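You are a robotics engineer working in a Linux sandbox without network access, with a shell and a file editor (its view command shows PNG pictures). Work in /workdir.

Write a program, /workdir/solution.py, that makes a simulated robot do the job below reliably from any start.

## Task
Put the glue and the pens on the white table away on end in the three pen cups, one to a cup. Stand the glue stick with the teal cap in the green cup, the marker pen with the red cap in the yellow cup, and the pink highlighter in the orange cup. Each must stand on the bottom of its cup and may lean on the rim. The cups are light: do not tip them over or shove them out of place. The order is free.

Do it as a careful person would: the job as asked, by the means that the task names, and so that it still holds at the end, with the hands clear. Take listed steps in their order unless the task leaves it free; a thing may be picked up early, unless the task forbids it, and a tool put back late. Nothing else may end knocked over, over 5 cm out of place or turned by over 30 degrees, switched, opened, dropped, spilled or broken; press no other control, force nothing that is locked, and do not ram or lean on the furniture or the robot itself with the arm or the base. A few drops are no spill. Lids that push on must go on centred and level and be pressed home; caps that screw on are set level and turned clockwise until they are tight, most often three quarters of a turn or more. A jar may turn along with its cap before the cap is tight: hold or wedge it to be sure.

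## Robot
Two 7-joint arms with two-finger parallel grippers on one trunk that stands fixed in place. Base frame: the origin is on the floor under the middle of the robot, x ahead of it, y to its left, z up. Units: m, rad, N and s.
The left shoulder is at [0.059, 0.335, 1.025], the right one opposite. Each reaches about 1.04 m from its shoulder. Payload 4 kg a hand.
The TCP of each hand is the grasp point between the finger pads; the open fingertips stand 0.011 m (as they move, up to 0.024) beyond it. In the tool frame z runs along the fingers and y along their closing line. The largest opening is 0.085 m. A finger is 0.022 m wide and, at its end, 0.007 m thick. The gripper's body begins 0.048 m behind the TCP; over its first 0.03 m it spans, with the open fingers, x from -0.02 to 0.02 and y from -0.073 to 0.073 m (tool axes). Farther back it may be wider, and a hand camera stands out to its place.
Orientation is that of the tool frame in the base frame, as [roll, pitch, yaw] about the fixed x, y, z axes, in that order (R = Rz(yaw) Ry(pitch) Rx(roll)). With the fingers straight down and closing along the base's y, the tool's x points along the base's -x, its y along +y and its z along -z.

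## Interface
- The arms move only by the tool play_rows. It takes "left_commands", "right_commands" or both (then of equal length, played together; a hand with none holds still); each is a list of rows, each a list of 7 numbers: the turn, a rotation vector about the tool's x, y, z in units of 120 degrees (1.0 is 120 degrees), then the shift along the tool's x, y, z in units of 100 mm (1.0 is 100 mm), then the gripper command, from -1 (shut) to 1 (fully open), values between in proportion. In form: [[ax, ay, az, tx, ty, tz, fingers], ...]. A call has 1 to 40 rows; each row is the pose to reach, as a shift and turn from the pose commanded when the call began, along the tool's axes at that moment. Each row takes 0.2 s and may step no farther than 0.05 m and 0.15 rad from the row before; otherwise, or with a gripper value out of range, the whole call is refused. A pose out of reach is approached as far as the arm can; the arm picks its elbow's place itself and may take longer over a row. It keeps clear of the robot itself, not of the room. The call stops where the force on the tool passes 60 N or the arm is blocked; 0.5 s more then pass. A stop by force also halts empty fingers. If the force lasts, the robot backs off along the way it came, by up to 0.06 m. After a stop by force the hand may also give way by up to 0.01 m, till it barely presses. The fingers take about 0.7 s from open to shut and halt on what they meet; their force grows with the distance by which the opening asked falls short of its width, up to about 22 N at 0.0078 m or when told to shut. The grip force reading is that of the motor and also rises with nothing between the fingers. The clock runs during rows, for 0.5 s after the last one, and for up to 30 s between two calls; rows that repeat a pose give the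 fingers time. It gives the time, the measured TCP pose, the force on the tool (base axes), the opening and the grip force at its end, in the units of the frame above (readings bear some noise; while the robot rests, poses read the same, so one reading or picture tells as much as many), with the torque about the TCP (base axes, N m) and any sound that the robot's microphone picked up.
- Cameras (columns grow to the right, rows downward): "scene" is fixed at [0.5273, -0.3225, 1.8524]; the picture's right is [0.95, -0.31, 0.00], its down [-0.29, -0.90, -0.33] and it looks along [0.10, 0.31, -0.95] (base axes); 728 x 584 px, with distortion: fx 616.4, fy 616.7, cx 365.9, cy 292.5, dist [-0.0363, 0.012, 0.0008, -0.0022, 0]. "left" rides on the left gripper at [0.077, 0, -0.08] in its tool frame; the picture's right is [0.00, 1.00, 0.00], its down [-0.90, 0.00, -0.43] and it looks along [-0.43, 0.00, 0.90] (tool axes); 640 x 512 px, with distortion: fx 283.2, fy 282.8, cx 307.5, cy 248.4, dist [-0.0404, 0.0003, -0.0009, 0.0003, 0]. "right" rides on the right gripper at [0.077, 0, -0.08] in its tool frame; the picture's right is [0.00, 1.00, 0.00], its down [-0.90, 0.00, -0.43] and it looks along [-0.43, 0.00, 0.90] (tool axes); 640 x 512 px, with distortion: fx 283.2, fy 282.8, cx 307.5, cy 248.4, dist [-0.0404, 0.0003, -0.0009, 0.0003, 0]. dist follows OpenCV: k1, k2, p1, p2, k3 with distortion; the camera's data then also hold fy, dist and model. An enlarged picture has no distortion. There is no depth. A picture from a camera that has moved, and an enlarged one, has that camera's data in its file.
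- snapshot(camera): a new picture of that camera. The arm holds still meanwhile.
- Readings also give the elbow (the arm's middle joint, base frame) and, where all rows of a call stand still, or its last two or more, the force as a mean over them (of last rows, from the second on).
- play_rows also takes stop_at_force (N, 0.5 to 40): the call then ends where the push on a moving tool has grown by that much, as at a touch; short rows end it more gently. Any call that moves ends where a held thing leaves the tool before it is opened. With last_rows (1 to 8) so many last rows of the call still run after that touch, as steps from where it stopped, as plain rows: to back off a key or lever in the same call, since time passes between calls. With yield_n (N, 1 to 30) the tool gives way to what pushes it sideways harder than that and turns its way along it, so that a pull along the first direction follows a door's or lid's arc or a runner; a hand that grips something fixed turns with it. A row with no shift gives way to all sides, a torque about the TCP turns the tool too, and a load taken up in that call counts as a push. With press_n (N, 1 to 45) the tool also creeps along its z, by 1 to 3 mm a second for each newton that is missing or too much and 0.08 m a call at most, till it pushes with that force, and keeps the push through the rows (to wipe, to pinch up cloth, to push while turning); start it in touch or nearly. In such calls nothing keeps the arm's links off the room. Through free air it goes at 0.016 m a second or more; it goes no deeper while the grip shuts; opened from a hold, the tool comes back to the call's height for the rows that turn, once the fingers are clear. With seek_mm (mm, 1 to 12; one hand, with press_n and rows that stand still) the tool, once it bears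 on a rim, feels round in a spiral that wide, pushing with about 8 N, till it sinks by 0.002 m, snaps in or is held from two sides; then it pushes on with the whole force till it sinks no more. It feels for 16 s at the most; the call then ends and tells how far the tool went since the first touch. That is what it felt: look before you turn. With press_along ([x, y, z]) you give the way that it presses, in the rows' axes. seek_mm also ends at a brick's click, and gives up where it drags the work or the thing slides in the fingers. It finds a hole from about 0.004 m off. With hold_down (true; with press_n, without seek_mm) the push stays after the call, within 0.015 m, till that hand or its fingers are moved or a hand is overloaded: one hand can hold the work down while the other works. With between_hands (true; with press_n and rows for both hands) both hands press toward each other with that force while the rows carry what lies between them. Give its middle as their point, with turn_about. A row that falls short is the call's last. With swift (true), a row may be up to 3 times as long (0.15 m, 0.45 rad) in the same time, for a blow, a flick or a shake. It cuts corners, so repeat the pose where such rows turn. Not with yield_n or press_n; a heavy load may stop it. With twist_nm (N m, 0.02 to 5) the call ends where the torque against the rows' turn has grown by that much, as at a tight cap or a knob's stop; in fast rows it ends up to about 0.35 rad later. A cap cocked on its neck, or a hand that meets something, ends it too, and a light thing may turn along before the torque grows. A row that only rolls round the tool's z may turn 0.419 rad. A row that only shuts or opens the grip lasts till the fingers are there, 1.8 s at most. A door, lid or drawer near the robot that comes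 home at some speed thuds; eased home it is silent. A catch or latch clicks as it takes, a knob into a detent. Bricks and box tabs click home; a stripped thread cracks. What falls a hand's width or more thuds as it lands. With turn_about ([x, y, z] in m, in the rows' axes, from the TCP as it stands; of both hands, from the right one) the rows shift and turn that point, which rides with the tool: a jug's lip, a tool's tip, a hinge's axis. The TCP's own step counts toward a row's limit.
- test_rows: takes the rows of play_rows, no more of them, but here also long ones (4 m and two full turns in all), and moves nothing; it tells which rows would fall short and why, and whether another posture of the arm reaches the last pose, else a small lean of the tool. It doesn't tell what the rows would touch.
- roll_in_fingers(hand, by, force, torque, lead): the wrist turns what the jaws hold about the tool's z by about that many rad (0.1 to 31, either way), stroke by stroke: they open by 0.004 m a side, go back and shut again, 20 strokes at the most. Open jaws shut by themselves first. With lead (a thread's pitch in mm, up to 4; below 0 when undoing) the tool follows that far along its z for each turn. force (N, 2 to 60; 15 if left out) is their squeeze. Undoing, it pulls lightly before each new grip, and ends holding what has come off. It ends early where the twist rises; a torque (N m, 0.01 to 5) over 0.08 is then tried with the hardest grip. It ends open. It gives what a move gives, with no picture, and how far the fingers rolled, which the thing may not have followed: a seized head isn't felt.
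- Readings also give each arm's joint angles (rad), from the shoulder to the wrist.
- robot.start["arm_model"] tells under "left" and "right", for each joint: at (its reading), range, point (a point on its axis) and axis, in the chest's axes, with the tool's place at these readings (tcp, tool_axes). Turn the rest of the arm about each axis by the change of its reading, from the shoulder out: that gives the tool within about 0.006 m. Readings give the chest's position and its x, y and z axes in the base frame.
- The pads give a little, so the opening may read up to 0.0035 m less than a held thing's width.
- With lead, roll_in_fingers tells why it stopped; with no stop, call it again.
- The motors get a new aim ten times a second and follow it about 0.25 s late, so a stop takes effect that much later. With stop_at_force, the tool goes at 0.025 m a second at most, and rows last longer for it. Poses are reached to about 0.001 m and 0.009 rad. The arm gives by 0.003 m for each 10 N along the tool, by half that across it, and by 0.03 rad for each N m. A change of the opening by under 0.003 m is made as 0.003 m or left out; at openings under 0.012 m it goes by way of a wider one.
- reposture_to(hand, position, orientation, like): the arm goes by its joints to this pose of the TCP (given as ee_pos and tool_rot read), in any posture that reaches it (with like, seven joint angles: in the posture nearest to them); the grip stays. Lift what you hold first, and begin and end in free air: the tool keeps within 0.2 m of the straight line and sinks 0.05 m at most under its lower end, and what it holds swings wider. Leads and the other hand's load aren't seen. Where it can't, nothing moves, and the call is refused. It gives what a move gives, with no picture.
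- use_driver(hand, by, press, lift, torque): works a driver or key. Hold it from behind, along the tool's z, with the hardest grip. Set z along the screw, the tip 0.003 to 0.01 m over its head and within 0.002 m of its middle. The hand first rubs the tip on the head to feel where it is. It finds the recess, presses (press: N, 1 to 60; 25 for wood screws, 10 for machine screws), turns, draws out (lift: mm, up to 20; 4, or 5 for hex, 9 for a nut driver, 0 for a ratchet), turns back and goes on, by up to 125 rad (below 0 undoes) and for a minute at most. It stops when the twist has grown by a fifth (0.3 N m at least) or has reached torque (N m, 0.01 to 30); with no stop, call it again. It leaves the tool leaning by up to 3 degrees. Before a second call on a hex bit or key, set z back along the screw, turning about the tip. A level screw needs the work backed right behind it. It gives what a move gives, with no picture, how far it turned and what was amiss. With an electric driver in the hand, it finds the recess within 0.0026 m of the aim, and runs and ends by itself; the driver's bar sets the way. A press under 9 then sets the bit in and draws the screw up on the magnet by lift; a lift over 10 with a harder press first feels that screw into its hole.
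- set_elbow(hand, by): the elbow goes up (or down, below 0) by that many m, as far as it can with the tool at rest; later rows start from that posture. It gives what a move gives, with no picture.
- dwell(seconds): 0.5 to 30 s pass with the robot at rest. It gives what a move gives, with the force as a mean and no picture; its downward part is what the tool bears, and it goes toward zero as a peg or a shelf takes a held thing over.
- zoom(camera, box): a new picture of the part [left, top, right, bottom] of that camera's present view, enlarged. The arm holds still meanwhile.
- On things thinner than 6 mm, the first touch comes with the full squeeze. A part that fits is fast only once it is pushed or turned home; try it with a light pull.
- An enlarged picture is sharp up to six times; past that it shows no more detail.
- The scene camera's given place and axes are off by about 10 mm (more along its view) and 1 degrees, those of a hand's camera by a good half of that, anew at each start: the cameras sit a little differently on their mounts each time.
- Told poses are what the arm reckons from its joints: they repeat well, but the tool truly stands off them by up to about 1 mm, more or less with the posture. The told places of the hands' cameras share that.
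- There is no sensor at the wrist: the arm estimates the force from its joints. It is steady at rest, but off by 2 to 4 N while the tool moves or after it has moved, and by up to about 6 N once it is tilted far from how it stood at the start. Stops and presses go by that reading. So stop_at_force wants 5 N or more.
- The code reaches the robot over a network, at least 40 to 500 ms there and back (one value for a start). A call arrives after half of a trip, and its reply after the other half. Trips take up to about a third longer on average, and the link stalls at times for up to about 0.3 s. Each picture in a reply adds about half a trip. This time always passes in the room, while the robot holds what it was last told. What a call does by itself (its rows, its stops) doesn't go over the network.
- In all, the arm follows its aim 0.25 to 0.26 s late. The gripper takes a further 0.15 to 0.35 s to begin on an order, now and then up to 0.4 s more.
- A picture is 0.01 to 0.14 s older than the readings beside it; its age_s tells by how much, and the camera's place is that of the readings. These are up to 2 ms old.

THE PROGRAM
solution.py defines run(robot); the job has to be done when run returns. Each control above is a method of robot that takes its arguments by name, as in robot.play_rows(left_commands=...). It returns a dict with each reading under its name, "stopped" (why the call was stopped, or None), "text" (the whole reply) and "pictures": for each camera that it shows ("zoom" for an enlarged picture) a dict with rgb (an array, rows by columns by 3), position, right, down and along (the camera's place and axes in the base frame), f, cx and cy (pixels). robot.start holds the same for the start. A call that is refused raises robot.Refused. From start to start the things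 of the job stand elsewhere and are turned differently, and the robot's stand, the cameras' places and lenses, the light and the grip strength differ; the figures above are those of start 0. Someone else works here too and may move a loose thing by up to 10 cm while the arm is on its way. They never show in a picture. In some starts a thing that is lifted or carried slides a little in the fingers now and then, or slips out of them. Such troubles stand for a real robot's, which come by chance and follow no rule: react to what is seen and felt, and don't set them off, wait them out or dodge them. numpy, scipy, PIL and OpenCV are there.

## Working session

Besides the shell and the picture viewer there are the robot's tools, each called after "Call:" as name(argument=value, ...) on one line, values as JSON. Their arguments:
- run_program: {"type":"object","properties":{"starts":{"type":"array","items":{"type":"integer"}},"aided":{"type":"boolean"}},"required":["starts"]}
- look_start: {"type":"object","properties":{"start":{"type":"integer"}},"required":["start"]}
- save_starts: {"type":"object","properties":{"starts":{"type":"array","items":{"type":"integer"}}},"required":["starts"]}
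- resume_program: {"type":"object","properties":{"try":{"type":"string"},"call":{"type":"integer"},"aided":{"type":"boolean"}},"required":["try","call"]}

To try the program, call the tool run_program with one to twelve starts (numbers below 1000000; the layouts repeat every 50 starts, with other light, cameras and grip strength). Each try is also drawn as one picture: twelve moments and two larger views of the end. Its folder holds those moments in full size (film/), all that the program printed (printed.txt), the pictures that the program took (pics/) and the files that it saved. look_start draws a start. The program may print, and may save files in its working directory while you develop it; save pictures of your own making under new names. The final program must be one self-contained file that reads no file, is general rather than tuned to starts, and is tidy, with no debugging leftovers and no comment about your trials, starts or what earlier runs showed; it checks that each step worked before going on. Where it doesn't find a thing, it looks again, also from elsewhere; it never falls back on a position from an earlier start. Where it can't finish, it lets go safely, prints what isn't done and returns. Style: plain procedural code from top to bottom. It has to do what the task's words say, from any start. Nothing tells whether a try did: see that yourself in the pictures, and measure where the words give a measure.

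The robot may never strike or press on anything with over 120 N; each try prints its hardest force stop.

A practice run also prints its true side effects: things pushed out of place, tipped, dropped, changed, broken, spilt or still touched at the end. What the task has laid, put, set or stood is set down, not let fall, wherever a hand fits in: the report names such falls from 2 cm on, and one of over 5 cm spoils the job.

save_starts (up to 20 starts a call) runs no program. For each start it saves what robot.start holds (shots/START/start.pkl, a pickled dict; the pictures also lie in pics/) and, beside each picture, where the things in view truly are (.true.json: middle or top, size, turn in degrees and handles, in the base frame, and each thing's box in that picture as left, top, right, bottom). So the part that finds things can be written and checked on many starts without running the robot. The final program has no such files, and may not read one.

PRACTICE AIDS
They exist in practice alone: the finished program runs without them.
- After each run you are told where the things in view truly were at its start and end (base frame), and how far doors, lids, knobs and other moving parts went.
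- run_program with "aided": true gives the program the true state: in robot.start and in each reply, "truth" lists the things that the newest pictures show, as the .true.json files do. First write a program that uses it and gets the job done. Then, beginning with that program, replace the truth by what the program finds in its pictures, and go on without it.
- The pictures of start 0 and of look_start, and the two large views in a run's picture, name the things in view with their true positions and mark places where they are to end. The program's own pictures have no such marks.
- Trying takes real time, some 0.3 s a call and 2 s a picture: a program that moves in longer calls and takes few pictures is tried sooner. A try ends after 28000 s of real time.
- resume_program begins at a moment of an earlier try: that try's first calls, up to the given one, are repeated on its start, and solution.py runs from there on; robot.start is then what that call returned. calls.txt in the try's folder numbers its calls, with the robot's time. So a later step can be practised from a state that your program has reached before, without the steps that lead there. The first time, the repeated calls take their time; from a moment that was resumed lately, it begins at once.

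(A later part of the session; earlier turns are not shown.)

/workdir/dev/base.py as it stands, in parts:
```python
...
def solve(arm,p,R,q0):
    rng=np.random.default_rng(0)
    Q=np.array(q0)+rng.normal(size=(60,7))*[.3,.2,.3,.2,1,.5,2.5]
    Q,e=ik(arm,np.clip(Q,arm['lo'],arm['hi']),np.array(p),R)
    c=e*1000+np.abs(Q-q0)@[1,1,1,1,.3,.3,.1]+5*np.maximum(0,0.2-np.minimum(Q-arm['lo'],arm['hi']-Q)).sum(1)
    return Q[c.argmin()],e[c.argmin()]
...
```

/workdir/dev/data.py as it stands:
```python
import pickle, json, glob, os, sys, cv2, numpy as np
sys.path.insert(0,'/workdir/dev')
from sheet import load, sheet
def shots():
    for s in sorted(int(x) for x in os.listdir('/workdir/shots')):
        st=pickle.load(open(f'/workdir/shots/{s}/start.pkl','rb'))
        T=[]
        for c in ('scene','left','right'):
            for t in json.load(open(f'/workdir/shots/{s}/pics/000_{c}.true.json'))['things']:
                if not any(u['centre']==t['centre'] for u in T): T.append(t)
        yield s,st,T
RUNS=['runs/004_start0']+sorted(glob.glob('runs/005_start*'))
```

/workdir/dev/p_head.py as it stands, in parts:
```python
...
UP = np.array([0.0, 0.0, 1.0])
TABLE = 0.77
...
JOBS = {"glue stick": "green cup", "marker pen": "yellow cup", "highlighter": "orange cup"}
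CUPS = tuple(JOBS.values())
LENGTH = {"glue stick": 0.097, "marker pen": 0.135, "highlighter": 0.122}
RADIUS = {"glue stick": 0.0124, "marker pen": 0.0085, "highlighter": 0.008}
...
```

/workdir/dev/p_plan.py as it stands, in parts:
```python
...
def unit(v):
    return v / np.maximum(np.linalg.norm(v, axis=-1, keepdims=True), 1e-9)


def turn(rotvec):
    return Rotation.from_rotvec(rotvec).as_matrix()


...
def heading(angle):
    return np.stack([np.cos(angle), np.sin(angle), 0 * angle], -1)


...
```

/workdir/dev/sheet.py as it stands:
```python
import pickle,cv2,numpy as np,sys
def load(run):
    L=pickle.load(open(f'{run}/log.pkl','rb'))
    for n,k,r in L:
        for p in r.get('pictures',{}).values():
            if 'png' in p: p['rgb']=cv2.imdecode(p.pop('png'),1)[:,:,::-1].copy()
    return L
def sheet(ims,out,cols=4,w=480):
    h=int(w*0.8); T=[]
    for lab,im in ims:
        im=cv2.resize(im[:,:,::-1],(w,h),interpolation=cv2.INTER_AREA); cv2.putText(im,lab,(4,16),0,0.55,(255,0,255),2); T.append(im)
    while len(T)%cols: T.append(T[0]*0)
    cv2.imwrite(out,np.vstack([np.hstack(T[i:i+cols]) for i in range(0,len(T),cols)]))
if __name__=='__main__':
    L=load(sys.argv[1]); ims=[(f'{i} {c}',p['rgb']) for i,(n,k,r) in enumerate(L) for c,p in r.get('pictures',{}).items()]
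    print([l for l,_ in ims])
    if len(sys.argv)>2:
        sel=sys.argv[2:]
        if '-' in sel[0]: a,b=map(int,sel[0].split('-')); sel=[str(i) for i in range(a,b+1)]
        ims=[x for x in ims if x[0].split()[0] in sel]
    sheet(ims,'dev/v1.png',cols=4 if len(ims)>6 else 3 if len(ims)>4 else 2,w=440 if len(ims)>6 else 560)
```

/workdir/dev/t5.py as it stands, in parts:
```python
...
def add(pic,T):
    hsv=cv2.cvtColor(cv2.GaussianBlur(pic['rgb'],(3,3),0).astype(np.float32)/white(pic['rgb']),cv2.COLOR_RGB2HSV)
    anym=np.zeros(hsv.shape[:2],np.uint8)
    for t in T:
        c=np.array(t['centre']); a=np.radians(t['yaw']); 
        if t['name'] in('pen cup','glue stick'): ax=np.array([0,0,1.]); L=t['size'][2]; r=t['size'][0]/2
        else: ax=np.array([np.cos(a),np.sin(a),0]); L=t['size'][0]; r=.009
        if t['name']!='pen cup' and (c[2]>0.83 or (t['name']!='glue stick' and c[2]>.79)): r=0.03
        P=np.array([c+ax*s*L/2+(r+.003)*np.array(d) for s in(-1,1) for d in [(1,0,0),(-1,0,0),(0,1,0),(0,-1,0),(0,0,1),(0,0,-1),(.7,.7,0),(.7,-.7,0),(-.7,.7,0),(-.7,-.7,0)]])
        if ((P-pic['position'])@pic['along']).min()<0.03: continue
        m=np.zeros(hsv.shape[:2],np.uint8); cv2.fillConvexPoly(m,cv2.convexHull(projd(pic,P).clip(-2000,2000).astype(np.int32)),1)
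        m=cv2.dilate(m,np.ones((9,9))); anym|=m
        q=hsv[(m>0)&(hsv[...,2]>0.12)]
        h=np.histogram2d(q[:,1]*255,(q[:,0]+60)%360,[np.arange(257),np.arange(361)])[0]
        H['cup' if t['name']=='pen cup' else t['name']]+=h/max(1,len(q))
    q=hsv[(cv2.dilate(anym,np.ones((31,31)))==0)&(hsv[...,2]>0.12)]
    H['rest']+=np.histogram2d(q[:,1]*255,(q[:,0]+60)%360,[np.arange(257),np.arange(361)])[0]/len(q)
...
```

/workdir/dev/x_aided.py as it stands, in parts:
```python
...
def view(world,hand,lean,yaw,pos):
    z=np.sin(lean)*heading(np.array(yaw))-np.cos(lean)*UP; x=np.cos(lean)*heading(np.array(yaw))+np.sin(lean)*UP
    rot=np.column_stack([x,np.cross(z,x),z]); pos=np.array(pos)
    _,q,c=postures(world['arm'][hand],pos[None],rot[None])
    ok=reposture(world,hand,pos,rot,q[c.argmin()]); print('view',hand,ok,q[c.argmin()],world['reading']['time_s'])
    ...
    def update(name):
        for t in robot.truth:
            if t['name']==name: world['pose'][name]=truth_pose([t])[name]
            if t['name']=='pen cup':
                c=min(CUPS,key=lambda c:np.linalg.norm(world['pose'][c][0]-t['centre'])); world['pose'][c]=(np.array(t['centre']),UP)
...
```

View /workdir/dev/v1.png

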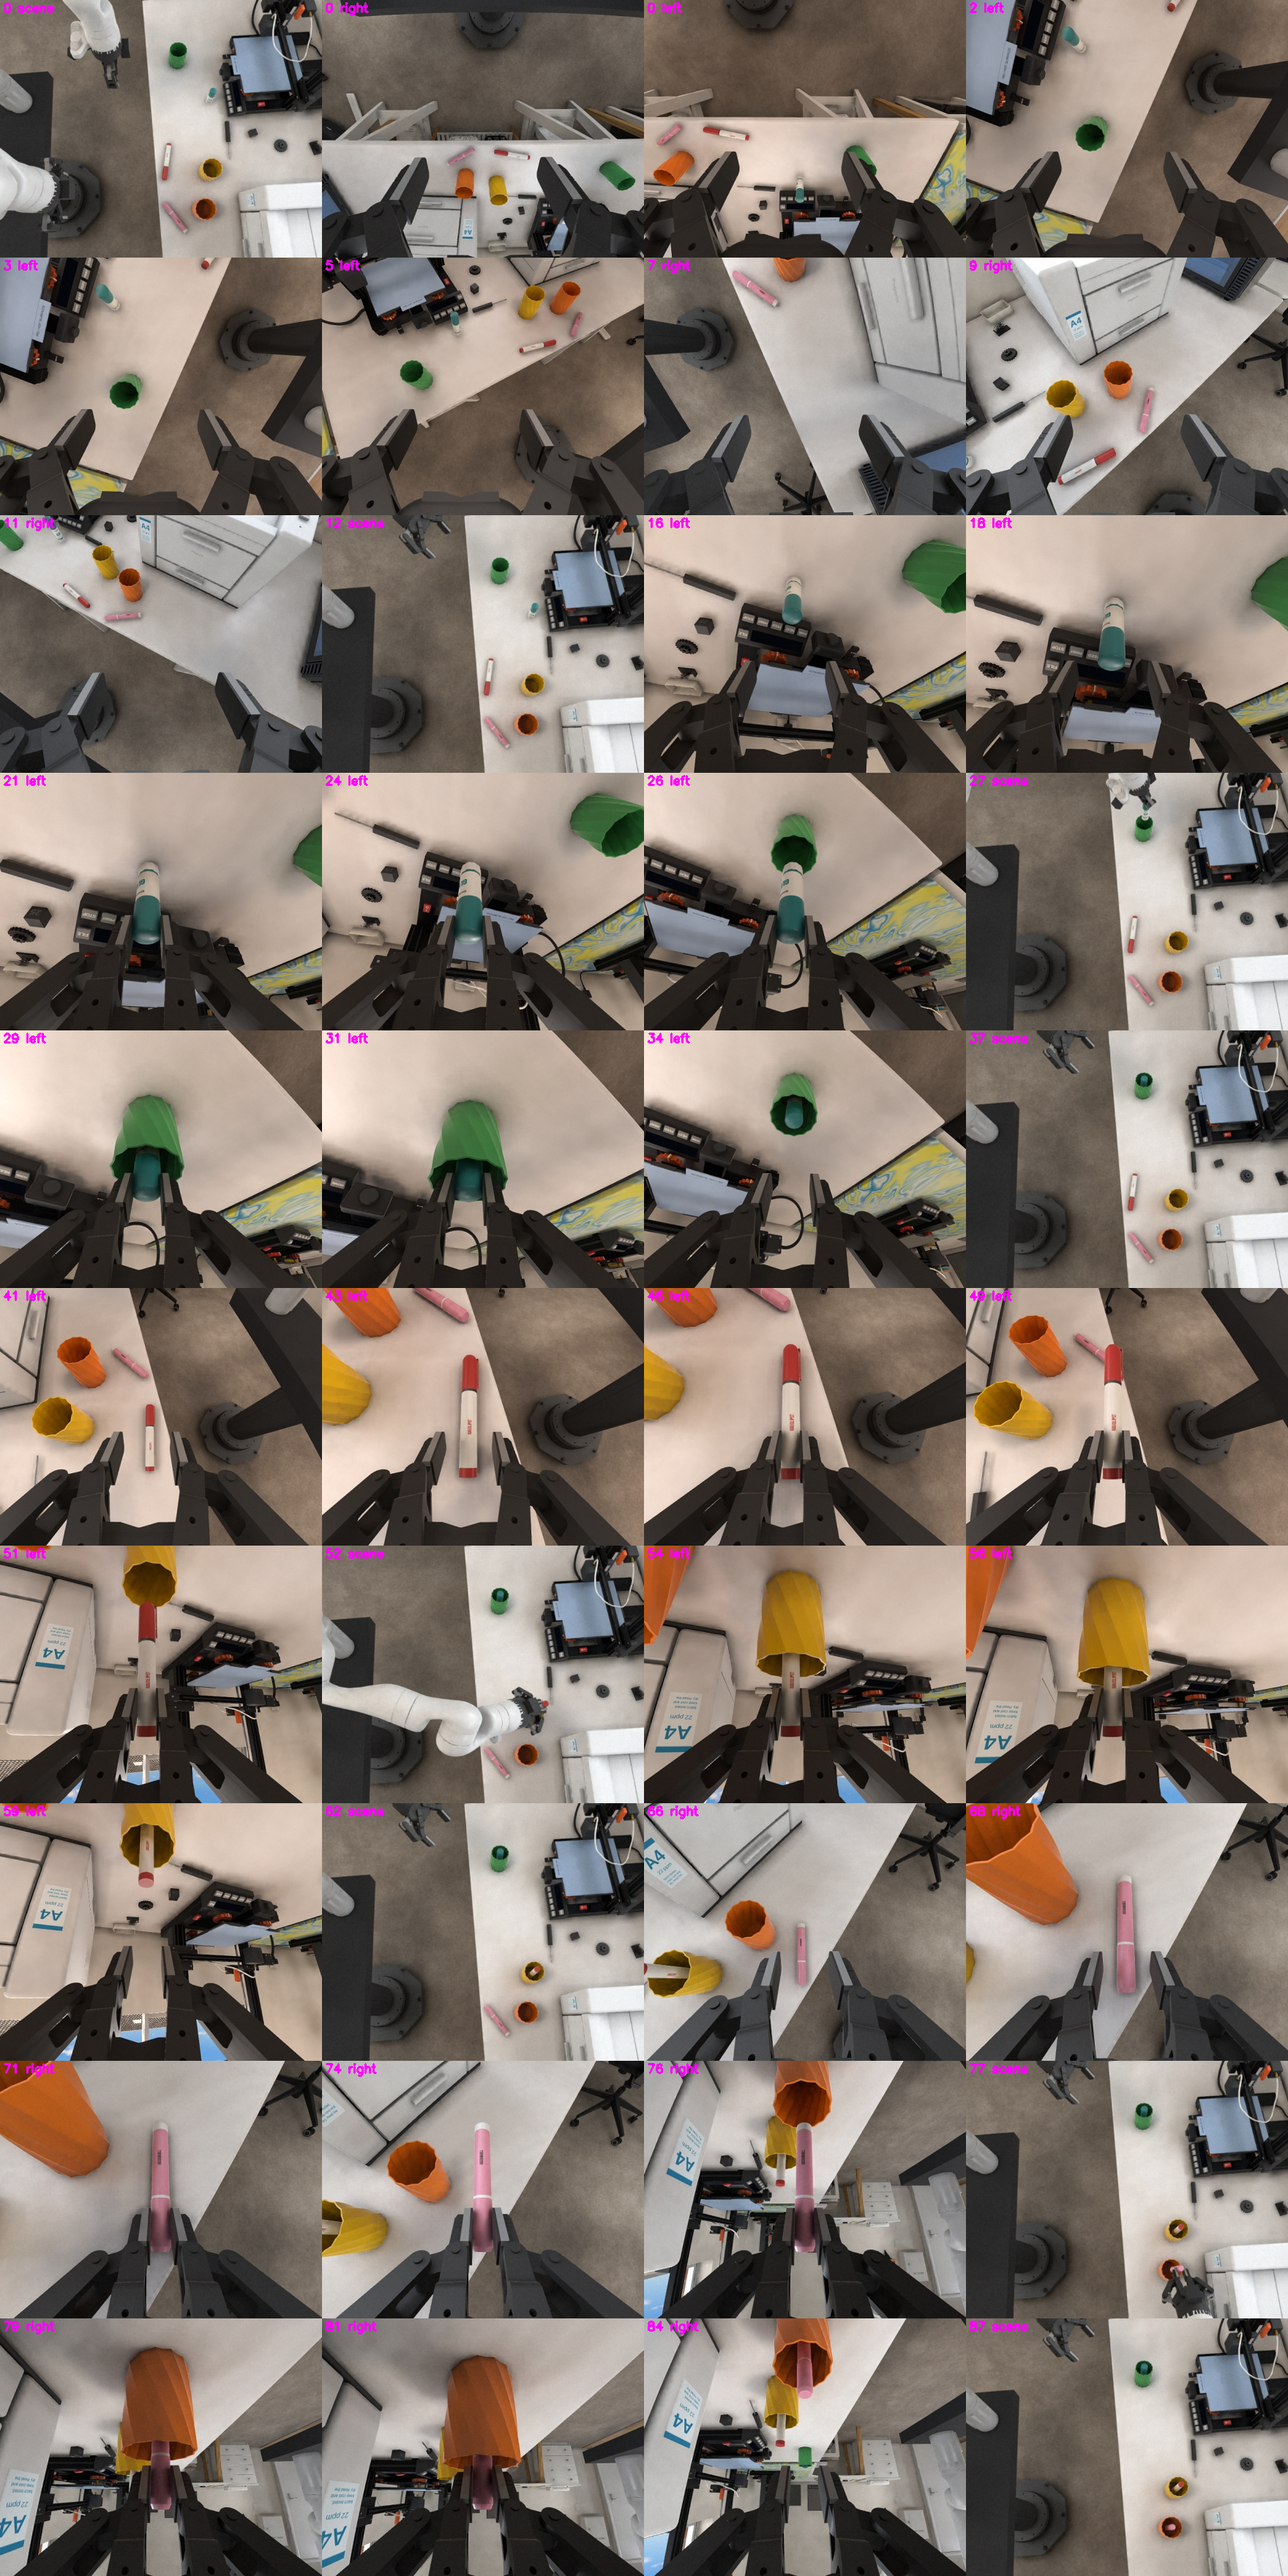

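```bash
cd /workdir && python - <<'EOF'
import sys; sys.path.insert(0,'dev')
from data import *
seen=set()
for run in RUNS:
    for n,k,r in load(run):
        for t in r.get('truth') or []:
            if 'yaw' not in t and t['name'] not in seen: seen.add(t['name']); print(run,t)
EOF
sed -i "s/^    for t in T:\$/    for t in [t for t in T if 'yaw' in t]:/" dev/t5.py && python dev/t5.py && echo ok
```

```text
runs/004_start0 {'name': 'second filament printer stop button', 'centre': [0.877, 0.253, 0.806], 'handles': [[0.876, 0.253, 0.808]], 'moves': 'slides', 'axis': [0.5, 0.0, -0.87], 'now': -0.0, 'shut_open': [0.0, 0.003]}
runs/004_start0 {'name': 'second filament printer print button', 'centre': [0.877, 0.278, 0.806], 'handles': [[0.876, 0.278, 0.808]], 'moves': 'slides', 'axis': [0.5, 0.0, -0.87], 'now': -0.0, 'shut_open': [0.0, 0.003]}
runs/004_start0 {'name': 'second filament printer feed button', 'centre': [0.877, 0.304, 0.806], 'handles': [[0.876, 0.304, 0.808]], 'moves': 'slides', 'axis': [0.5, 0.0, -0.87], 'now': -0.0, 'shut_open': [0.0, 0.003]}
runs/004_start0 {'name': 'second filament printer file button', 'centre': [0.903, 0.25, 0.821], 'handles': [[0.902, 0.25, 0.823]], 'moves': 'slides', 'axis': [0.5, 0.0, -0.87], 'now': -0.0, 'shut_open': [0.0, 0.003]}
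runs/004_start0 {'name': 'second filament printer heat button', 'centre': [0.877, 0.329, 0.806], 'handles': [[0.876, 0.329, 0.808]], 'moves': 'slides', 'axis': [0.5, 0.0, -0.87], 'now': -0.0, 'shut_open': [0.0, 0.003]}
runs/004_start0 {'name': 'second filament printer home button', 'centre': [0.877, 0.355, 0.806], 'handles': [[0.876, 0.355, 0.808]], 'moves': 'slides', 'axis': [0.5, 0.0, -0.87], 'now': -0.0, 'shut_open': [0.0, 0.003]}
runs/004_start0 {'name': 'second filament printer second levelling wheel', 'centre': [0.943, 0.319, 0.838], 'handles': [[0.943, 0.319, 0.838]], 'moves': 'turns', 'axis': [0.0, 0.0, 1.0], 'pivot': [0.943, 0.319, 0.838], 'now': 0.0, 'shut_open': [-90.0, 90.0]}
runs/004_start0 {'name': 'laser printer toner door', 'centre': [0.856, -0.246, 0.905], 'handles': [[0.841, -0.245, 0.952]], 'moves': 'turns', 'axis': [-0.03, -1.0, 0.0], 'pivot': [0.853, -0.246, 0.842], 'now': -0.0, 'shut_open': [0.0, 88.0]}
runs/004_start0 {'name': 'laser printer test page button', 'centre': [0.909, -0.415, 1.035], 'handles': [[0.909, -0.415, 1.037]], 'moves': 'slides', 'axis': [0.0, 0.0, -1.0], 'now': -0.0, 'shut_open': [0.0, 0.003]}
runs/004_start0 {'name': 'laser printer power button', 'centre': [0.949, -0.416, 1.035], 'handles': [[0.949, -0.416, 1.037]], 'moves': 'slides', 'axis': [0.0, 0.0, -1.0], 'now': -0.0, 'shut_open': [0.0, 0.003]}
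runs/004_start0 {'name': 'second filament printer power switch', 'centre': [0.988, 0.262, 0.822], 'handles': [[0.987, 0.262, 0.826]], 'moves': 'turns', 'axis': [0.0, 1.0, 0.0], 'pivot': [0.988, 0.262, 0.82], 'now': -9.0, 'shut_open': [-9.0, 9.0]}
runs/004_start0 {'name': 'second filament printer first levelling wheel', 'centre': [0.943, 0.495, 0.838], 'handles': [[0.943, 0.495, 0.838]], 'moves': 'turns', 'axis': [0.0, 0.0, 1.0], 'pivot': [0.943, 0.495, 0.838], 'now': 0.0, 'shut_open': [-90.0, 90.0]}
runs/004_start0 {'name': 'tower computer glass door', 'centre': [0.949, -0.692, 1.02], 'handles': [[0.78, -0.678, 1.02]], 'moves': 'turns', 'axis': [0.0, 0.0, -1.0], 'pivot': [1.135, -0.69, 0.77], 'now': 0.0, 'shut_open': [0.0, 48.0]}
runs/004_start0 {'name': 'laser printer paper drawer', 'centre': [0.987, -0.25, 0.796], 'handles': [[0.841, -0.245, 0.82]], 'moves': 'slides', 'axis': [-1.0, 0.03, 0.0], 'now': 0.0, 'shut_open': [0.0, 0.24]}
runs/005_start1 {'name': 'second filament printer head', 'centre': [1.079, 0.48, 0.929], 'handles': [[1.056, 0.482, 0.938]], 'moves': 'slides', 'axis': [0.0, -1.0, 0.0], 'now': 0.0, 'shut_open': [0.0, 0.235]}
runs/005_start11 {'name': 'tower computer lower fan', 'centre': [0.844, -0.843, 0.93], 'moves': 'turns', 'axis': [1.0, 0.0, 0.0], 'pivot': [0.844, -0.843, 0.93], 'now': 0.0, 'shut_open': [0.0, 360.0]}
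runs/005_start4 {'name': 'second filament printer bed', 'centre': [1.128, 0.407, 0.861], 'handles': [[1.012, 0.407, 0.866]], 'moves': 'slides', 'axis': [-1.0, 0.0, 0.0], 'now': 0.06, 'shut_open': [-0.07, 0.125]}
runs/005_start4 {'name': 'tower computer upper fan', 'centre': [0.844, -0.793, 1.17], 'moves': 'turns', 'axis': [1.0, 0.0, 0.0], 'pivot': [0.844, -0.793, 1.17], 'now': 0.0, 'shut_open': [0.0, 360.0]}
runs/005_start4 {'name': 'tower computer middle fan', 'centre': [0.844, -0.793, 1.05], 'moves': 'turns', 'axis': [1.0, 0.0, 0.0], 'pivot': [0.844, -0.793, 1.05], 'now': 0.0, 'shut_open': [0.0, 360.0]}
runs/005_start5 {'name': 'second filament printer feed tube', 'centre': [1.08, 0.385, 0.962], 'corners': [[1.163, 0.467, 0.978], [1.03, 0.482, 0.97], [1.014, 0.346, 0.974], [1.124, 0.329, 0.924]], 'top_z': 1.006}Traceback (most recent call last):
  File "/workdir/dev/t5.py", line 32, in <module>
    if c!='scene': add(p,r['truth'])
                   ~~~^^^^^^^^^^^^^^
  File "/workdir/dev/t5.py", line 24, in add
    H['cup' if t['name']=='pen cup' else t['name']]+=h/max(1,len(q))
    ~^^^^^^^^^^^^^^^^^^^^^^^^^^^^^^^^^^^^^^^^^^^^^^
KeyError: 'hex driver'
```

```bash
cd /workdir && python - <<'EOF'
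import sys; sys.path.insert(0,'dev')
from data import *
for run in RUNS:
    seen={}
    for n,k,r in load(run):
        for t in r.get('truth') or []:
            seen[t['name']]=t
    print(run,[(k[:22],seen[k].get('handles',[seen[k]['centre']])[0]) for k in ('tower computer glass door','laser printer paper drawer','second filament printer stop button','tower computer lower fan') if k in seen])
    if run==RUNS[0]: print([(k,t['centre'],t.get('size')) for k,t in seen.items() if 'yaw' in t])
EOF
sed -i "s/if 'yaw' in t\]:/if t['name'] in H or t['name']=='pen cup']:/" dev/t5.py && python dev/t5.py && echo ok
```

```text
runs/004_start0 [('tower computer glass d', [0.78, -0.678, 1.02]), ('laser printer paper dr', [0.841, -0.245, 0.82]), ('second filament printe', [0.876, 0.253, 0.808])]
[('glue stick', [0.673, 0.393, 0.822], [0.025, 0.024, 0.097]), ('pen cup', [0.652, -0.128, 0.815], [0.066, 0.066, 0.09]), ('marker pen', [0.769, 0.152, 0.78], [0.135, 0.02, 0.018]), ('highlighter', [0.651, -0.129, 0.835], [0.122, 0.017, 0.017]), ('hex driver', [0.855, 0.148, 0.778], [0.145, 0.016, 0.016]), ('test cube', [0.95, 0.165, 0.782], [0.025, 0.025, 0.025]), ('memory stick', [0.906, 0.49, 0.796], [0.018, 0.046, 0.009]), ('build plate', [1.016, 0.407, 0.87], [0.23, 0.253, 0.002]), ('gear', [1.05, 0.11, 0.778], [0.048, 0.046, 0.017]), ('laser printer', [1.065, -0.253, 0.901], [0.4, 0.43, 0.262]), ('copy paper pack', [1.045, -0.252, 0.794], [0.21, 0.297, 0.015])]
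runs/005_start1 [('laser printer paper dr', [0.891, -0.295, 0.82]), ('second filament printe', [0.926, 0.203, 0.808])]
runs/005_start11 [('tower computer glass d', [0.88, -0.728, 1.02]), ('laser printer paper dr', [0.941, -0.295, 0.82]), ('second filament printe', [0.976, 0.203, 0.808]), ('tower computer lower f', [0.844, -0.843, 0.93])]
runs/005_start16 [('tower computer glass d', [0.88, -0.728, 1.02]), ('laser printer paper dr', [0.941, -0.295, 0.82]), ('second filament printe', [0.976, 0.203, 0.808])]
runs/005_start3 [('tower computer glass d', [0.83, -0.778, 1.02]), ('laser printer paper dr', [0.891, -0.345, 0.82]), ('second filament printe', [0.926, 0.153, 0.808])]
runs/005_start4 [('tower computer glass d', [0.88, -0.678, 1.02]), ('laser printer paper dr', [0.941, -0.245, 0.82]), ('second filament printe', [0.976, 0.253, 0.808]), ('tower computer lower f', [0.844, -0.793, 0.93])]
runs/005_start5 [('laser printer paper dr', [0.841, -0.295, 0.82]), ('second filament printe', [0.876, 0.203, 0.808])]
runs/005_start7 [('tower computer glass d', [0.83, -0.778, 1.02]), ('laser printer paper dr', [0.891, -0.345, 0.82]), ('second filament printe', [0.926, 0.153, 0.808])]
runs/005_start8 [('second filament printe', [0.926, 0.203, 0.808])]
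ok
```

View /workdir/dev/v1.png

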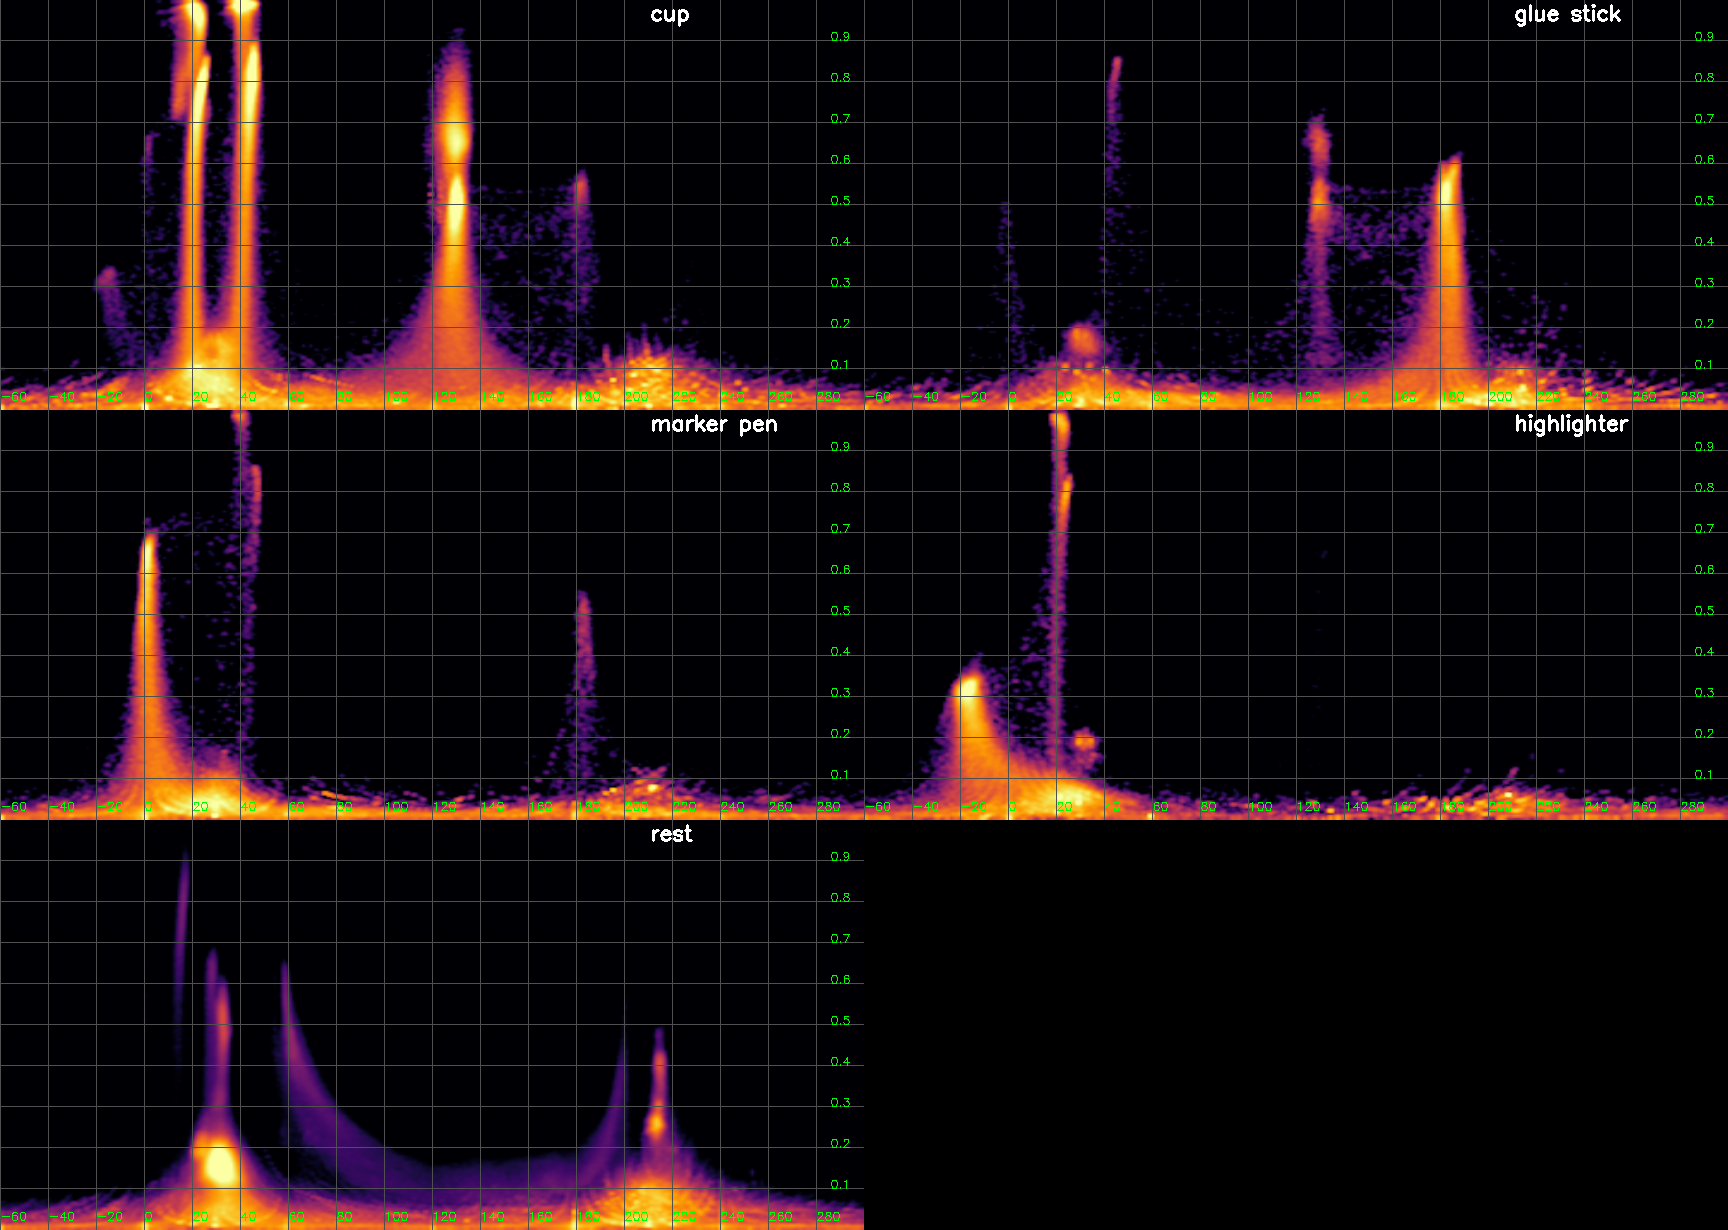

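```bash
cd /workdir && python - <<'EOF'
import sys; sys.path.insert(0,'dev')
from data import *
L=load('runs/005_start5')
ims=[]
for i,box in ((21,(240,160,360,380)),(43,(240,110,360,400)),(68,(240,100,360,400)),(76,(240,100,400,400))):
    p=list(L[i][2]['pictures'].values())[0]['rgb'][box[1]:box[3],box[0]:box[2]]
    ims.append(cv2.resize(p,None,fx=900/p.shape[0],fy=900/p.shape[0],interpolation=cv2.INTER_CUBIC))
cv2.imwrite('dev/v1.png',np.hstack([i[:900] for i in ims])[:,:,::-1])
EOF
ls runs/003_start0/pics | head -30
```

```text
000_left.json
000_left.png
000_right.json
000_right.png
000_scene.json
000_scene.png
004_right.json
004_right.png
006_zoom.json
006_zoom.png
009_zoom.json
009_zoom.png
011_zoom.json
011_zoom.png
015_left.json
015_left.png
017_zoom.json
017_zoom.png
018_zoom.json
018_zoom.png
019_zoom.json
019_zoom.png
```

View /workdir/dev/v1.png

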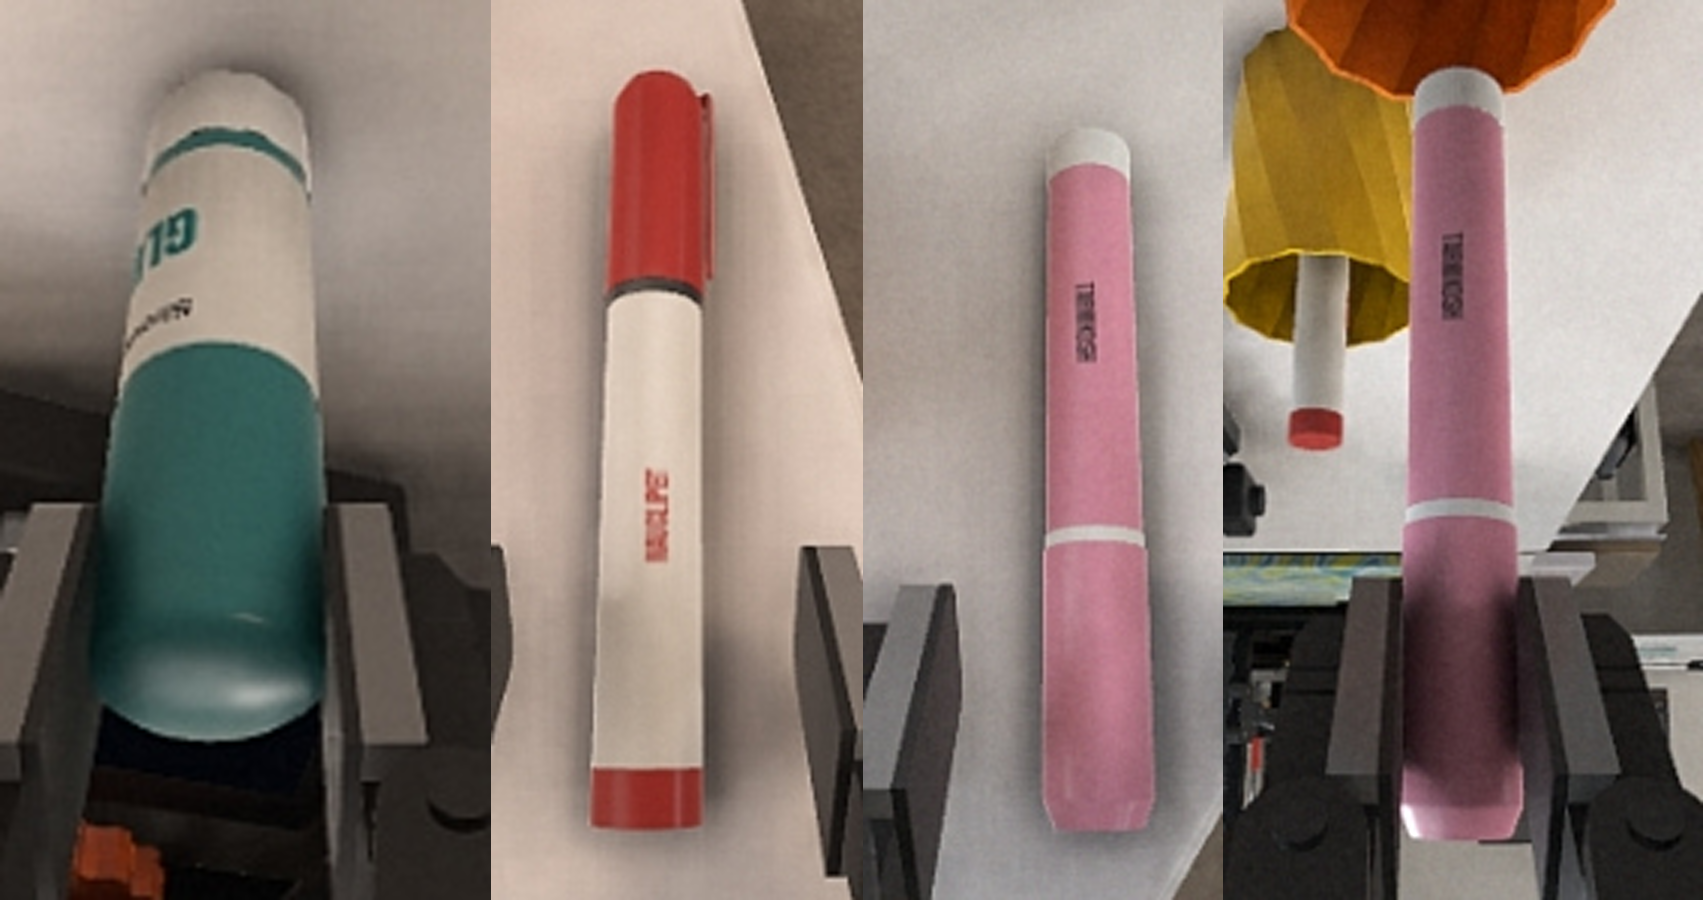

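```bash
cd /workdir && cat > dev/p_see.py <<'EOF'


# ---------------------------------------------------------------- seeing

def develop(camera, picture):
    """A view: the picture without distortion, white-balanced and split into blobs of each thing's colour."""
    lens = np.array([[picture["f"], 0, picture["cx"]], [0, picture["fy"], picture["cy"]], [0, 0, 1]])
    rgb = cv2.GaussianBlur(cv2.undistort(picture["rgb"], lens, np.array(picture["dist"])).astype(np.float32), (3, 3), 0)
    pale = rgb[rgb.min(2) > 0.68 * rgb.max(2)]
    white = np.median(pale[pale.min(1) >= 0.8 * np.percentile(pale.min(1), 97)], 0)
    hue, saturation, value = cv2.split(cv2.cvtColor(rgb / white, cv2.COLOR_RGB2HSV))
    blobs = {}
    for name, (first, last, least, most) in COLOUR.items():
        mask = ((hue - first) % 360 < last - first) & (saturation > least) & (saturation <= most) & (value > 0.08)
        blobs[name] = [c[:, 0] for c in cv2.findContours(mask.astype(np.uint8), cv2.RETR_EXTERNAL, cv2.CHAIN_APPROX_NONE)[0]
                       if cv2.contourArea(c) >= 4]
    return {"camera": camera, "lens": lens, "blobs": blobs, "white": (value > 0.6) & (saturation < 0.12),
            "position": np.array(picture["position"]), "axes": np.column_stack([picture[k] for k in ("right", "down", "along")])}


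def remounted(view, error):
    """The view with its camera shifted and turned by the mount's error."""
    return {**view, "position": view["position"] + view["axes"] @ error[:3], "axes": view["axes"] @ turn(error[3:])}


def project(view, points):
    seen = (points - view["position"]) @ view["axes"] @ view["lens"].T
    return seen[..., :2] / np.maximum(seen[..., 2:], 0.01)


def point_at(view, pixel, height):
    ray = view["axes"] @ np.linalg.solve(view["lens"], np.append(pixel, 1))
    return view["position"] + ray * (height - view["position"][2]) / min(ray[2], -1e-3)


def outlines(view, name, pose):
    """The convex outline that each coloured part of the thing would have in the view."""
    centre, axis = pose
    across = unit(np.cross(axis, view["position"] - centre))
    facing, result = np.cross(across, axis), []
    for rings in SHAPE[name]:
        place, radius, share = np.array(rings).T[..., None, None]
        angle = share * np.linspace(-np.pi, np.pi, 25)[:, None]
        flat = project(view, centre + place * axis + radius * (np.cos(angle) * facing + np.sin(angle) * across)).reshape(-1, 2)
        result.append(flat[cv2.convexHull(flat.astype(np.float32), returnPoints=False)[:, 0]])
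    return result


def misfit(view, name, pose, border):
    """How many pixels each border point lies outside the thing's outlines, or inside them."""
    gaps = []
    for corners in outlines(view, name, pose):
        sides = np.roll(corners, -1, 0) - corners
        long = np.linalg.norm(sides, axis=1) > 1e-3
        normals = unit(sides[long, ::-1] * [1, -1])
        gaps.append((border @ normals.T - (corners[long] * normals).sum(1)).max(1, initial=-99))
    return np.min(gaps, 0) + BORDER_INSET


def painted(view, polygons):
    canvas = np.zeros(view["white"].shape, np.uint8)
    for corners in polygons:
        cv2.fillPoly(canvas, [np.round(corners.clip(-5000, 5000)).astype(np.int32)], 1)
    return canvas


def match(view, name, pose):
    """The outer border of the blobs that lie on the thing, their share within it and its share that they fill."""
    model = painted(view, outlines(view, name, pose))
    blobs = [b for b in view["blobs"][name] if (model & painted(view, [b])).any()]
    if not blobs:
        return np.zeros((0, 2)), 0, 0
    border = np.array([p for b in blobs for hull in [cv2.convexHull(b)] for p in b.tolist() if cv2.pointPolygonTest(hull, p, True) < 1])
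    border = border[(border.min(1) > 1) & (border < np.array(model.shape[::-1]) - 2).all(1)]
    seen = painted(view, blobs)
    both = np.count_nonzero(seen & model)
    return border[::1 + len(border) // 100], both / np.count_nonzero(seen), both / np.count_nonzero(model)


def fit(view, name, pose_of, guess, spread):
    """Moves the thing onto its blobs; pose_of makes a pose of the figures, which stay near the guess by spread."""
    figures = np.array(guess, float)
    for scale in (4, 1):
        border = match(view, name, pose_of(figures))[0]
        if len(border) < 10:
            return figures, 0, 0
        figures = least_squares(lambda f: np.append(misfit(view, name, pose_of(f), border), (f - guess) / spread),
                                figures, x_scale=spread, loss="cauchy", f_scale=scale, ftol=1e-4, max_nfev=20).x
    return figures, *match(view, name, pose_of(figures))[1:]


def resting(name, lying, figures):
    """The pose of a thing on the table, from its x, y and heading."""
    if lying:
        return np.append(figures[:2], TABLE + RADIUS[name]), heading(figures[2])
    return np.append(figures[:2], TABLE + LENGTH[name] / 2), UP


def locate(view, name, edge):
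    """Finds the thing on the table; gives its pose, or None unless it is plainly seen."""
    best, found = 0.8, None
    for blob in sorted(view["blobs"][name], key=cv2.contourArea, reverse=True)[:4]:
        for lying in {"glue stick": (False, True)}.get(name, (name in JOBS,)):
            place = np.mean(SHAPE[name][0], 0)[0]
            height = TABLE + (RADIUS[name] if lying else LENGTH[name] / 2 + place)
            spot = point_at(view, blob.mean(0), height)
            if not on_table(edge, spot):
                continue
            angles = np.radians(np.arange(0, 360, 15) if lying else [0])
            guesses = [np.append((spot - lying * place * heading(a))[:2], a) for a in angles]
            guesses.sort(key=lambda g: -np.prod(match(view, name, resting(name, lying, g))[1:]))
            for guess in guesses[:3]:
                figures, within, filled = fit(view, name, lambda f: resting(name, lying, f), guess, np.array([0.05, 0.05, 1]))
                if min(within, filled) > best and on_table(edge, figures):
                    best, found = min(within, filled), resting(name, lying, figures)
    return found


def on_table(edge, point):
    return -0.02 < point[0] - edge[0] - edge[1] * point[1] < 0.33 and abs(point[1]) < 0.75
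EOF
cat > dev/h2.py <<'EOF'
LENGTH.update({c:.09 for c in CUPS})
COLOUR = {"green cup": (110, 150, 0.28, 1), "yellow cup": (35, 52, 0.45, 1), "orange cup": (12, 29, 0.45, 1),
          "glue stick": (168, 194, 0.25, 1), "marker pen": (-7, 10, 0.36, 1), "highlighter": (-35, -5, 0.17, 0.5)}
SHAPE = {"glue stick": [[(0.0085, 0.0122, 0.5), (0.046, 0.0122, 1), (0.0485, 0.010, 1)], [(-0.036, 0.012, 0.5), (-0.032, 0.012, 0.5)]],
         "marker pen": [[(0.02, 0.009, 0.5), (0.062, 0.009, 1), (0.0675, 0.006, 1)], [(-0.0675, 0.008, 1), (-0.0595, 0.008, 0.5)]],
         "highlighter": [[(-0.053, 0.0078, 0.5), (0.015, 0.0078, 0.5)], [(0.017, 0.0083, 0.5), (0.058, 0.0083, 1), (0.061, 0.0065, 1)]],
         **{cup: [[(-0.045, 0.028, 1), (0.045, 0.033, 1)]] for cup in CUPS}}
BORDER_INSET=0.6
EOF
cat > dev/t6.py <<'EOF'
from data import *
import time
exec(''.join(open(f'dev/{f}.py').read() for f in ('p_head','h2','p_plan','p_see')))
np.set_printoptions(precision=1,suppress=True,linewidth=170)
def tpose(T):
    pose={}; cups=sorted([t for t in T if t['name']=='pen cup'],key=lambda t:-t['centre'][1])
    for c,t in zip(CUPS,cups): pose[c]=(np.array(t['centre']),UP)
    for t in T:
        if t['name'] in JOBS: pose[t['name']]=(np.array(t['centre']),UP if t['name']=='glue stick' else heading(np.radians(t['yaw'])))
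    return pose
if __name__=='__main__':
  for s,st,T in shots():
    tp=tpose(T)
    for c in ('scene','left','right'):
        t=time.time(); v=develop(c,st['pictures'][c]); out=[]
        for n in COLOUR:
            p=locate(v,n,(0.6,0))
            out.append('%-22s'%('-' if p is None else '%s %s'%(1000*(p[0]-tp[n][0])[:2], '' if n in CUPS else '%.0f'%np.degrees(np.arccos(np.clip(p[1]@tp[n][1],-1,1))))))
        print('%2d %-5s %.1fs'%(s,c,time.time()-t),*out)
EOF
python dev/t6.py
```

```text
 0 scene 0.4s [  7.7 -23.7]          [  7.9 -16.1]          [  9.2 -14.9]          -                      [ 10.8 -17. ] 0        [ 12.7 -13.9] 0       
 0 left  0.3s -                      -                      [-5.7  5.2]            -                      -                      [2.4 3.7] 179         
 0 right 0.2s [ 1.1 -7.2]            [-4.3 -4. ]            [-4.2 -1.5]            -                      -                      -                     
 1 scene 0.4s [ 15.5 -12.7]          [ 19.4 -15.2]          [ 20.4 -23.1]          -                      -                      [ 20.2 -26.2] 0       
 1 left  0.3s -                      [13.1 -6.9]            [ 13.8 -14.6]          -                      -                      -                     
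 1 right 0.3s [ 5.1 -7.9]            -                      [  2.  -11.7]          -                      -                      -                     
 2 scene 0.4s [-15.7 -24.1]          [-8.5 -8.6]            [-3.3 -5.2]            -                      -                      [ 0.4 -6.6] 1         
 2 left  0.3s -                      [ 2.  -6.9]            -                      -                      -                      [  5.9 -14.4] 1       
 2 right 0.3s [ -7.7 -43. ]          -                      [-10.6 -12.6]          -                      -                      [ -4.2 -15. ] 0       
 3 scene 0.3s [-27.2 -13.1]          [-28.6  -8.9]          [-25.2  -4.7]          -                      -                      [-30.3  -3.7] 180     
 3 left  0.2s -                      -                      -                      -                      -                      -                     
 3 right 0.3s [ 0.1 -0.2]            [-0.5 -3.3]            [ 2.2 -6.2]            -                      -                      -                     
 4 scene 0.4s [ 27.2 -11. ]          [ 30.8 -13.3]          [ 31.2 -18.2]          -                      [ 33.4 -15.9] 0        [ 32.5 -22.6] 0       
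 4 left  0.3s -                      -                      [-4.8  7.2]            -                      -                      [-4.9  3.6] 0         
 4 right 0.4s [3.6 6.7]              [ 1.2 -0.3]            [-0.3 -2.1]            -                      -                      -                     
 5 scene 0.4s [-11.1 -15. ]          [ -9.1 -17.3]          [ -8.9 -18.6]          -                      [-11.1 -16.7] 0        [-17.  -12.5] 180     
 5 left  0.4s -                      -                      [  0.4 -14.2]          -                      [ -1.4 -12.3] 0        [ -3.1 -12.5] 0       
 5 right 0.3s [-0.2 15.9]            [-1.   9.7]            [-2.7  8.8]            -                      -                      [-2.8 14.5] 180       
 6 scene 0.4s [-17.7 -16.8]          [-22.8 -11.3]          [-22.9  -0.1]          -                      -                      -                     
 6 left  0.3s [ 8.4 -2.6]            [ 6.  -3.5]            [ 3.3 -7.9]            -                      -                      [17.8 -9.4] 174       
 6 right 0.2s [-13.5 -20.7]          -                      [-3.   0.7]            -                      -                      -                     
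 7 scene 0.3s [14.8 -7.2]            [ 10.9 -10.4]          [  8.6 -13. ]          -                      -                      -                     
 7 left  0.3s -                      [-2.   6.9]            [-2.4  7.3]            -                      -                      [-1.4 -0.6] 1         
 7 right 0.3s [ -9.3 -14.1]          [-19.4  -1.7]          [-18.5  12.4]          -                      -                      -                     
 8 scene 0.3s [ 8. -2.]              [ 3.8 -5.1]            [ 0.4 -8.4]            -                      -                      [ -0. -10.] 1         
 8 left  0.2s [-0.6 -8.6]            -                      -                      -                      -                      -                     
 8 right 0.3s -                      -                      -                      -                      -                      -                     
 9 scene 0.4s [-17.7  17.6]          [-19.9   8.4]          [-24.9   6.6]          -                      [-24.9   9.8] 1        [-17.3  -0.3] 180     
 9 left  0.3s -                      [-10.9   1.8]          [-10.9   4.5]          -                      -                      [-4.4 -7.5] 0         
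 9 right 0.2s -                      [-8.2  2. ]            [-5.6  3.8]            -                      -                      [ 3.7 -4. ] 1         
10 scene 0.4s [-19.  -27.9]          [-21.6 -20.1]          [-19.6 -17.3]          -                      -                      [-26.8 -24.2] 180     
10 left  0.2s -                      [-11.3  10.5]          -                      -                      -                      -                     
10 right 0.4s [-0.4  6.3]            [-7.4 -2.1]            [-9.9 -0.6]            [ 83.6 123.2] 90       -                      [-13.2  -7.6] 179     
11 scene 0.4s [25.1  0.5]            [24.7  0.6]            [24.7  0.6]            -                      -                      [ 29.9 -11.4] 179     
11 left  0.3s -                      [-8.4  2.6]            -                      -                      -                      [-3.1 -6.2] 0         
11 right 0.2s -                      [-15.7   2. ]          [-13.1   3.2]          -                      -                      -                     
12 scene 0.4s [ 4.4 19.2]            [13.3 18.4]            [19.4 12.9]            -                      -                      [22.1 15.1] 2         
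12 left  0.3s -                      [-8.5 -5.6]            [-11.    1.6]          -                      -                      [-15.6   9.1] 180     
12 right 0.3s [11.7 -2.7]            -                      [ 3.3 -3.3]            -                      -                      [5.  1.7] 179         
13 scene 0.4s [16.7 -8. ]            [20.1 -6.3]            [22.1 -6.9]            -                      -                      [29.9 -3.7] 180       
13 left  0.4s -                      [-5.1  6.2]            -                      [77.  30.4] 90         -                      [ 4.3 10.4] 177       
13 right 0.4s [-14.1   3.3]          [-9.   5.1]            -                      [ 53.9 115.1] 90       -                      [-3.4  5.9] 0         
14 scene 0.3s [ 5.6 15.1]            [1.8 9.1]              [ 0.  11.6]            -                      -                      [ 0.6 10.6] 1         
14 left  0.3s [4.  7.7]              -                      [-1.4  3.9]            -                      -                      -                     
14 right 0.4s -                      [ 4.3 -6. ]            [ 6.5 -4.4]            [ 78.8 118.6] 90       -                      -                     
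15 scene 0.4s [25.8 -4.5]            [22.7 -6.9]            [20.7 -7.5]            -                      -                      [21.5 -8.8] 1         
15 left  0.4s [-1.8 -0.2]            -                      [-3.4  3.8]            -                      -                      [4.1 0.8] 1           
15 right 0.3s [2.3 1.1]              [ 2.4 -3.9]            [ 0.5 -5.2]            -                      -                      [ 11.3 -11.7] 0       
16 scene 0.3s [ 9.5 -4.2]            [ 9.3 -1.8]            [10.2 -0.6]            -                      -                      [11.4 -1.5] 0         
16 left  0.2s -                      -                      -                      -                      -                      -                     
16 right 0.4s [-15.4 -19.1]          [-17.8  -8.7]          [-15.6  -4.6]          -                      -                      -                     
17 scene 0.4s [ -2.9 -12.3]          [ -4.9 -11. ]          [-3.5 -8.6]            -                      -                      [ 1.3 -4.4] 180       
17 left  0.2s [-13.2   3.2]          -                      -                      -                      -                      -                     
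17 right 0.3s -                      [-11.4  -5.6]          [-7.1 -1.4]            -                      -                      [-4.7  0.6] 0         
18 scene 0.4s [18.1 30.5]            [17.9 30.1]            [18.  32.2]            -                      -                      [21.9 33. ] 1         
18 left  0.2s [ 5.1 -6.3]            -                      -                      -                      -                      -                     
18 right 0.2s [-15.2  -7. ]          -                      [-4.8  0.8]            -                      -                      -                     
19 scene 0.4s [-25.4 -16.4]          [-20.5 -13.7]          [-11.7 -17.2]          -                      [-16.6 -18.6] 0        [-15.5 -21.8] 1       
19 left  0.3s -                      [-3.1 -3.3]            -                      -                      -                      -                     
19 right 0.3s [-0.5 -1.4]            [-4.7 -3.5]            [-7.  -2.2]            -                      -                      [-2.5 -3.6] 0         
```

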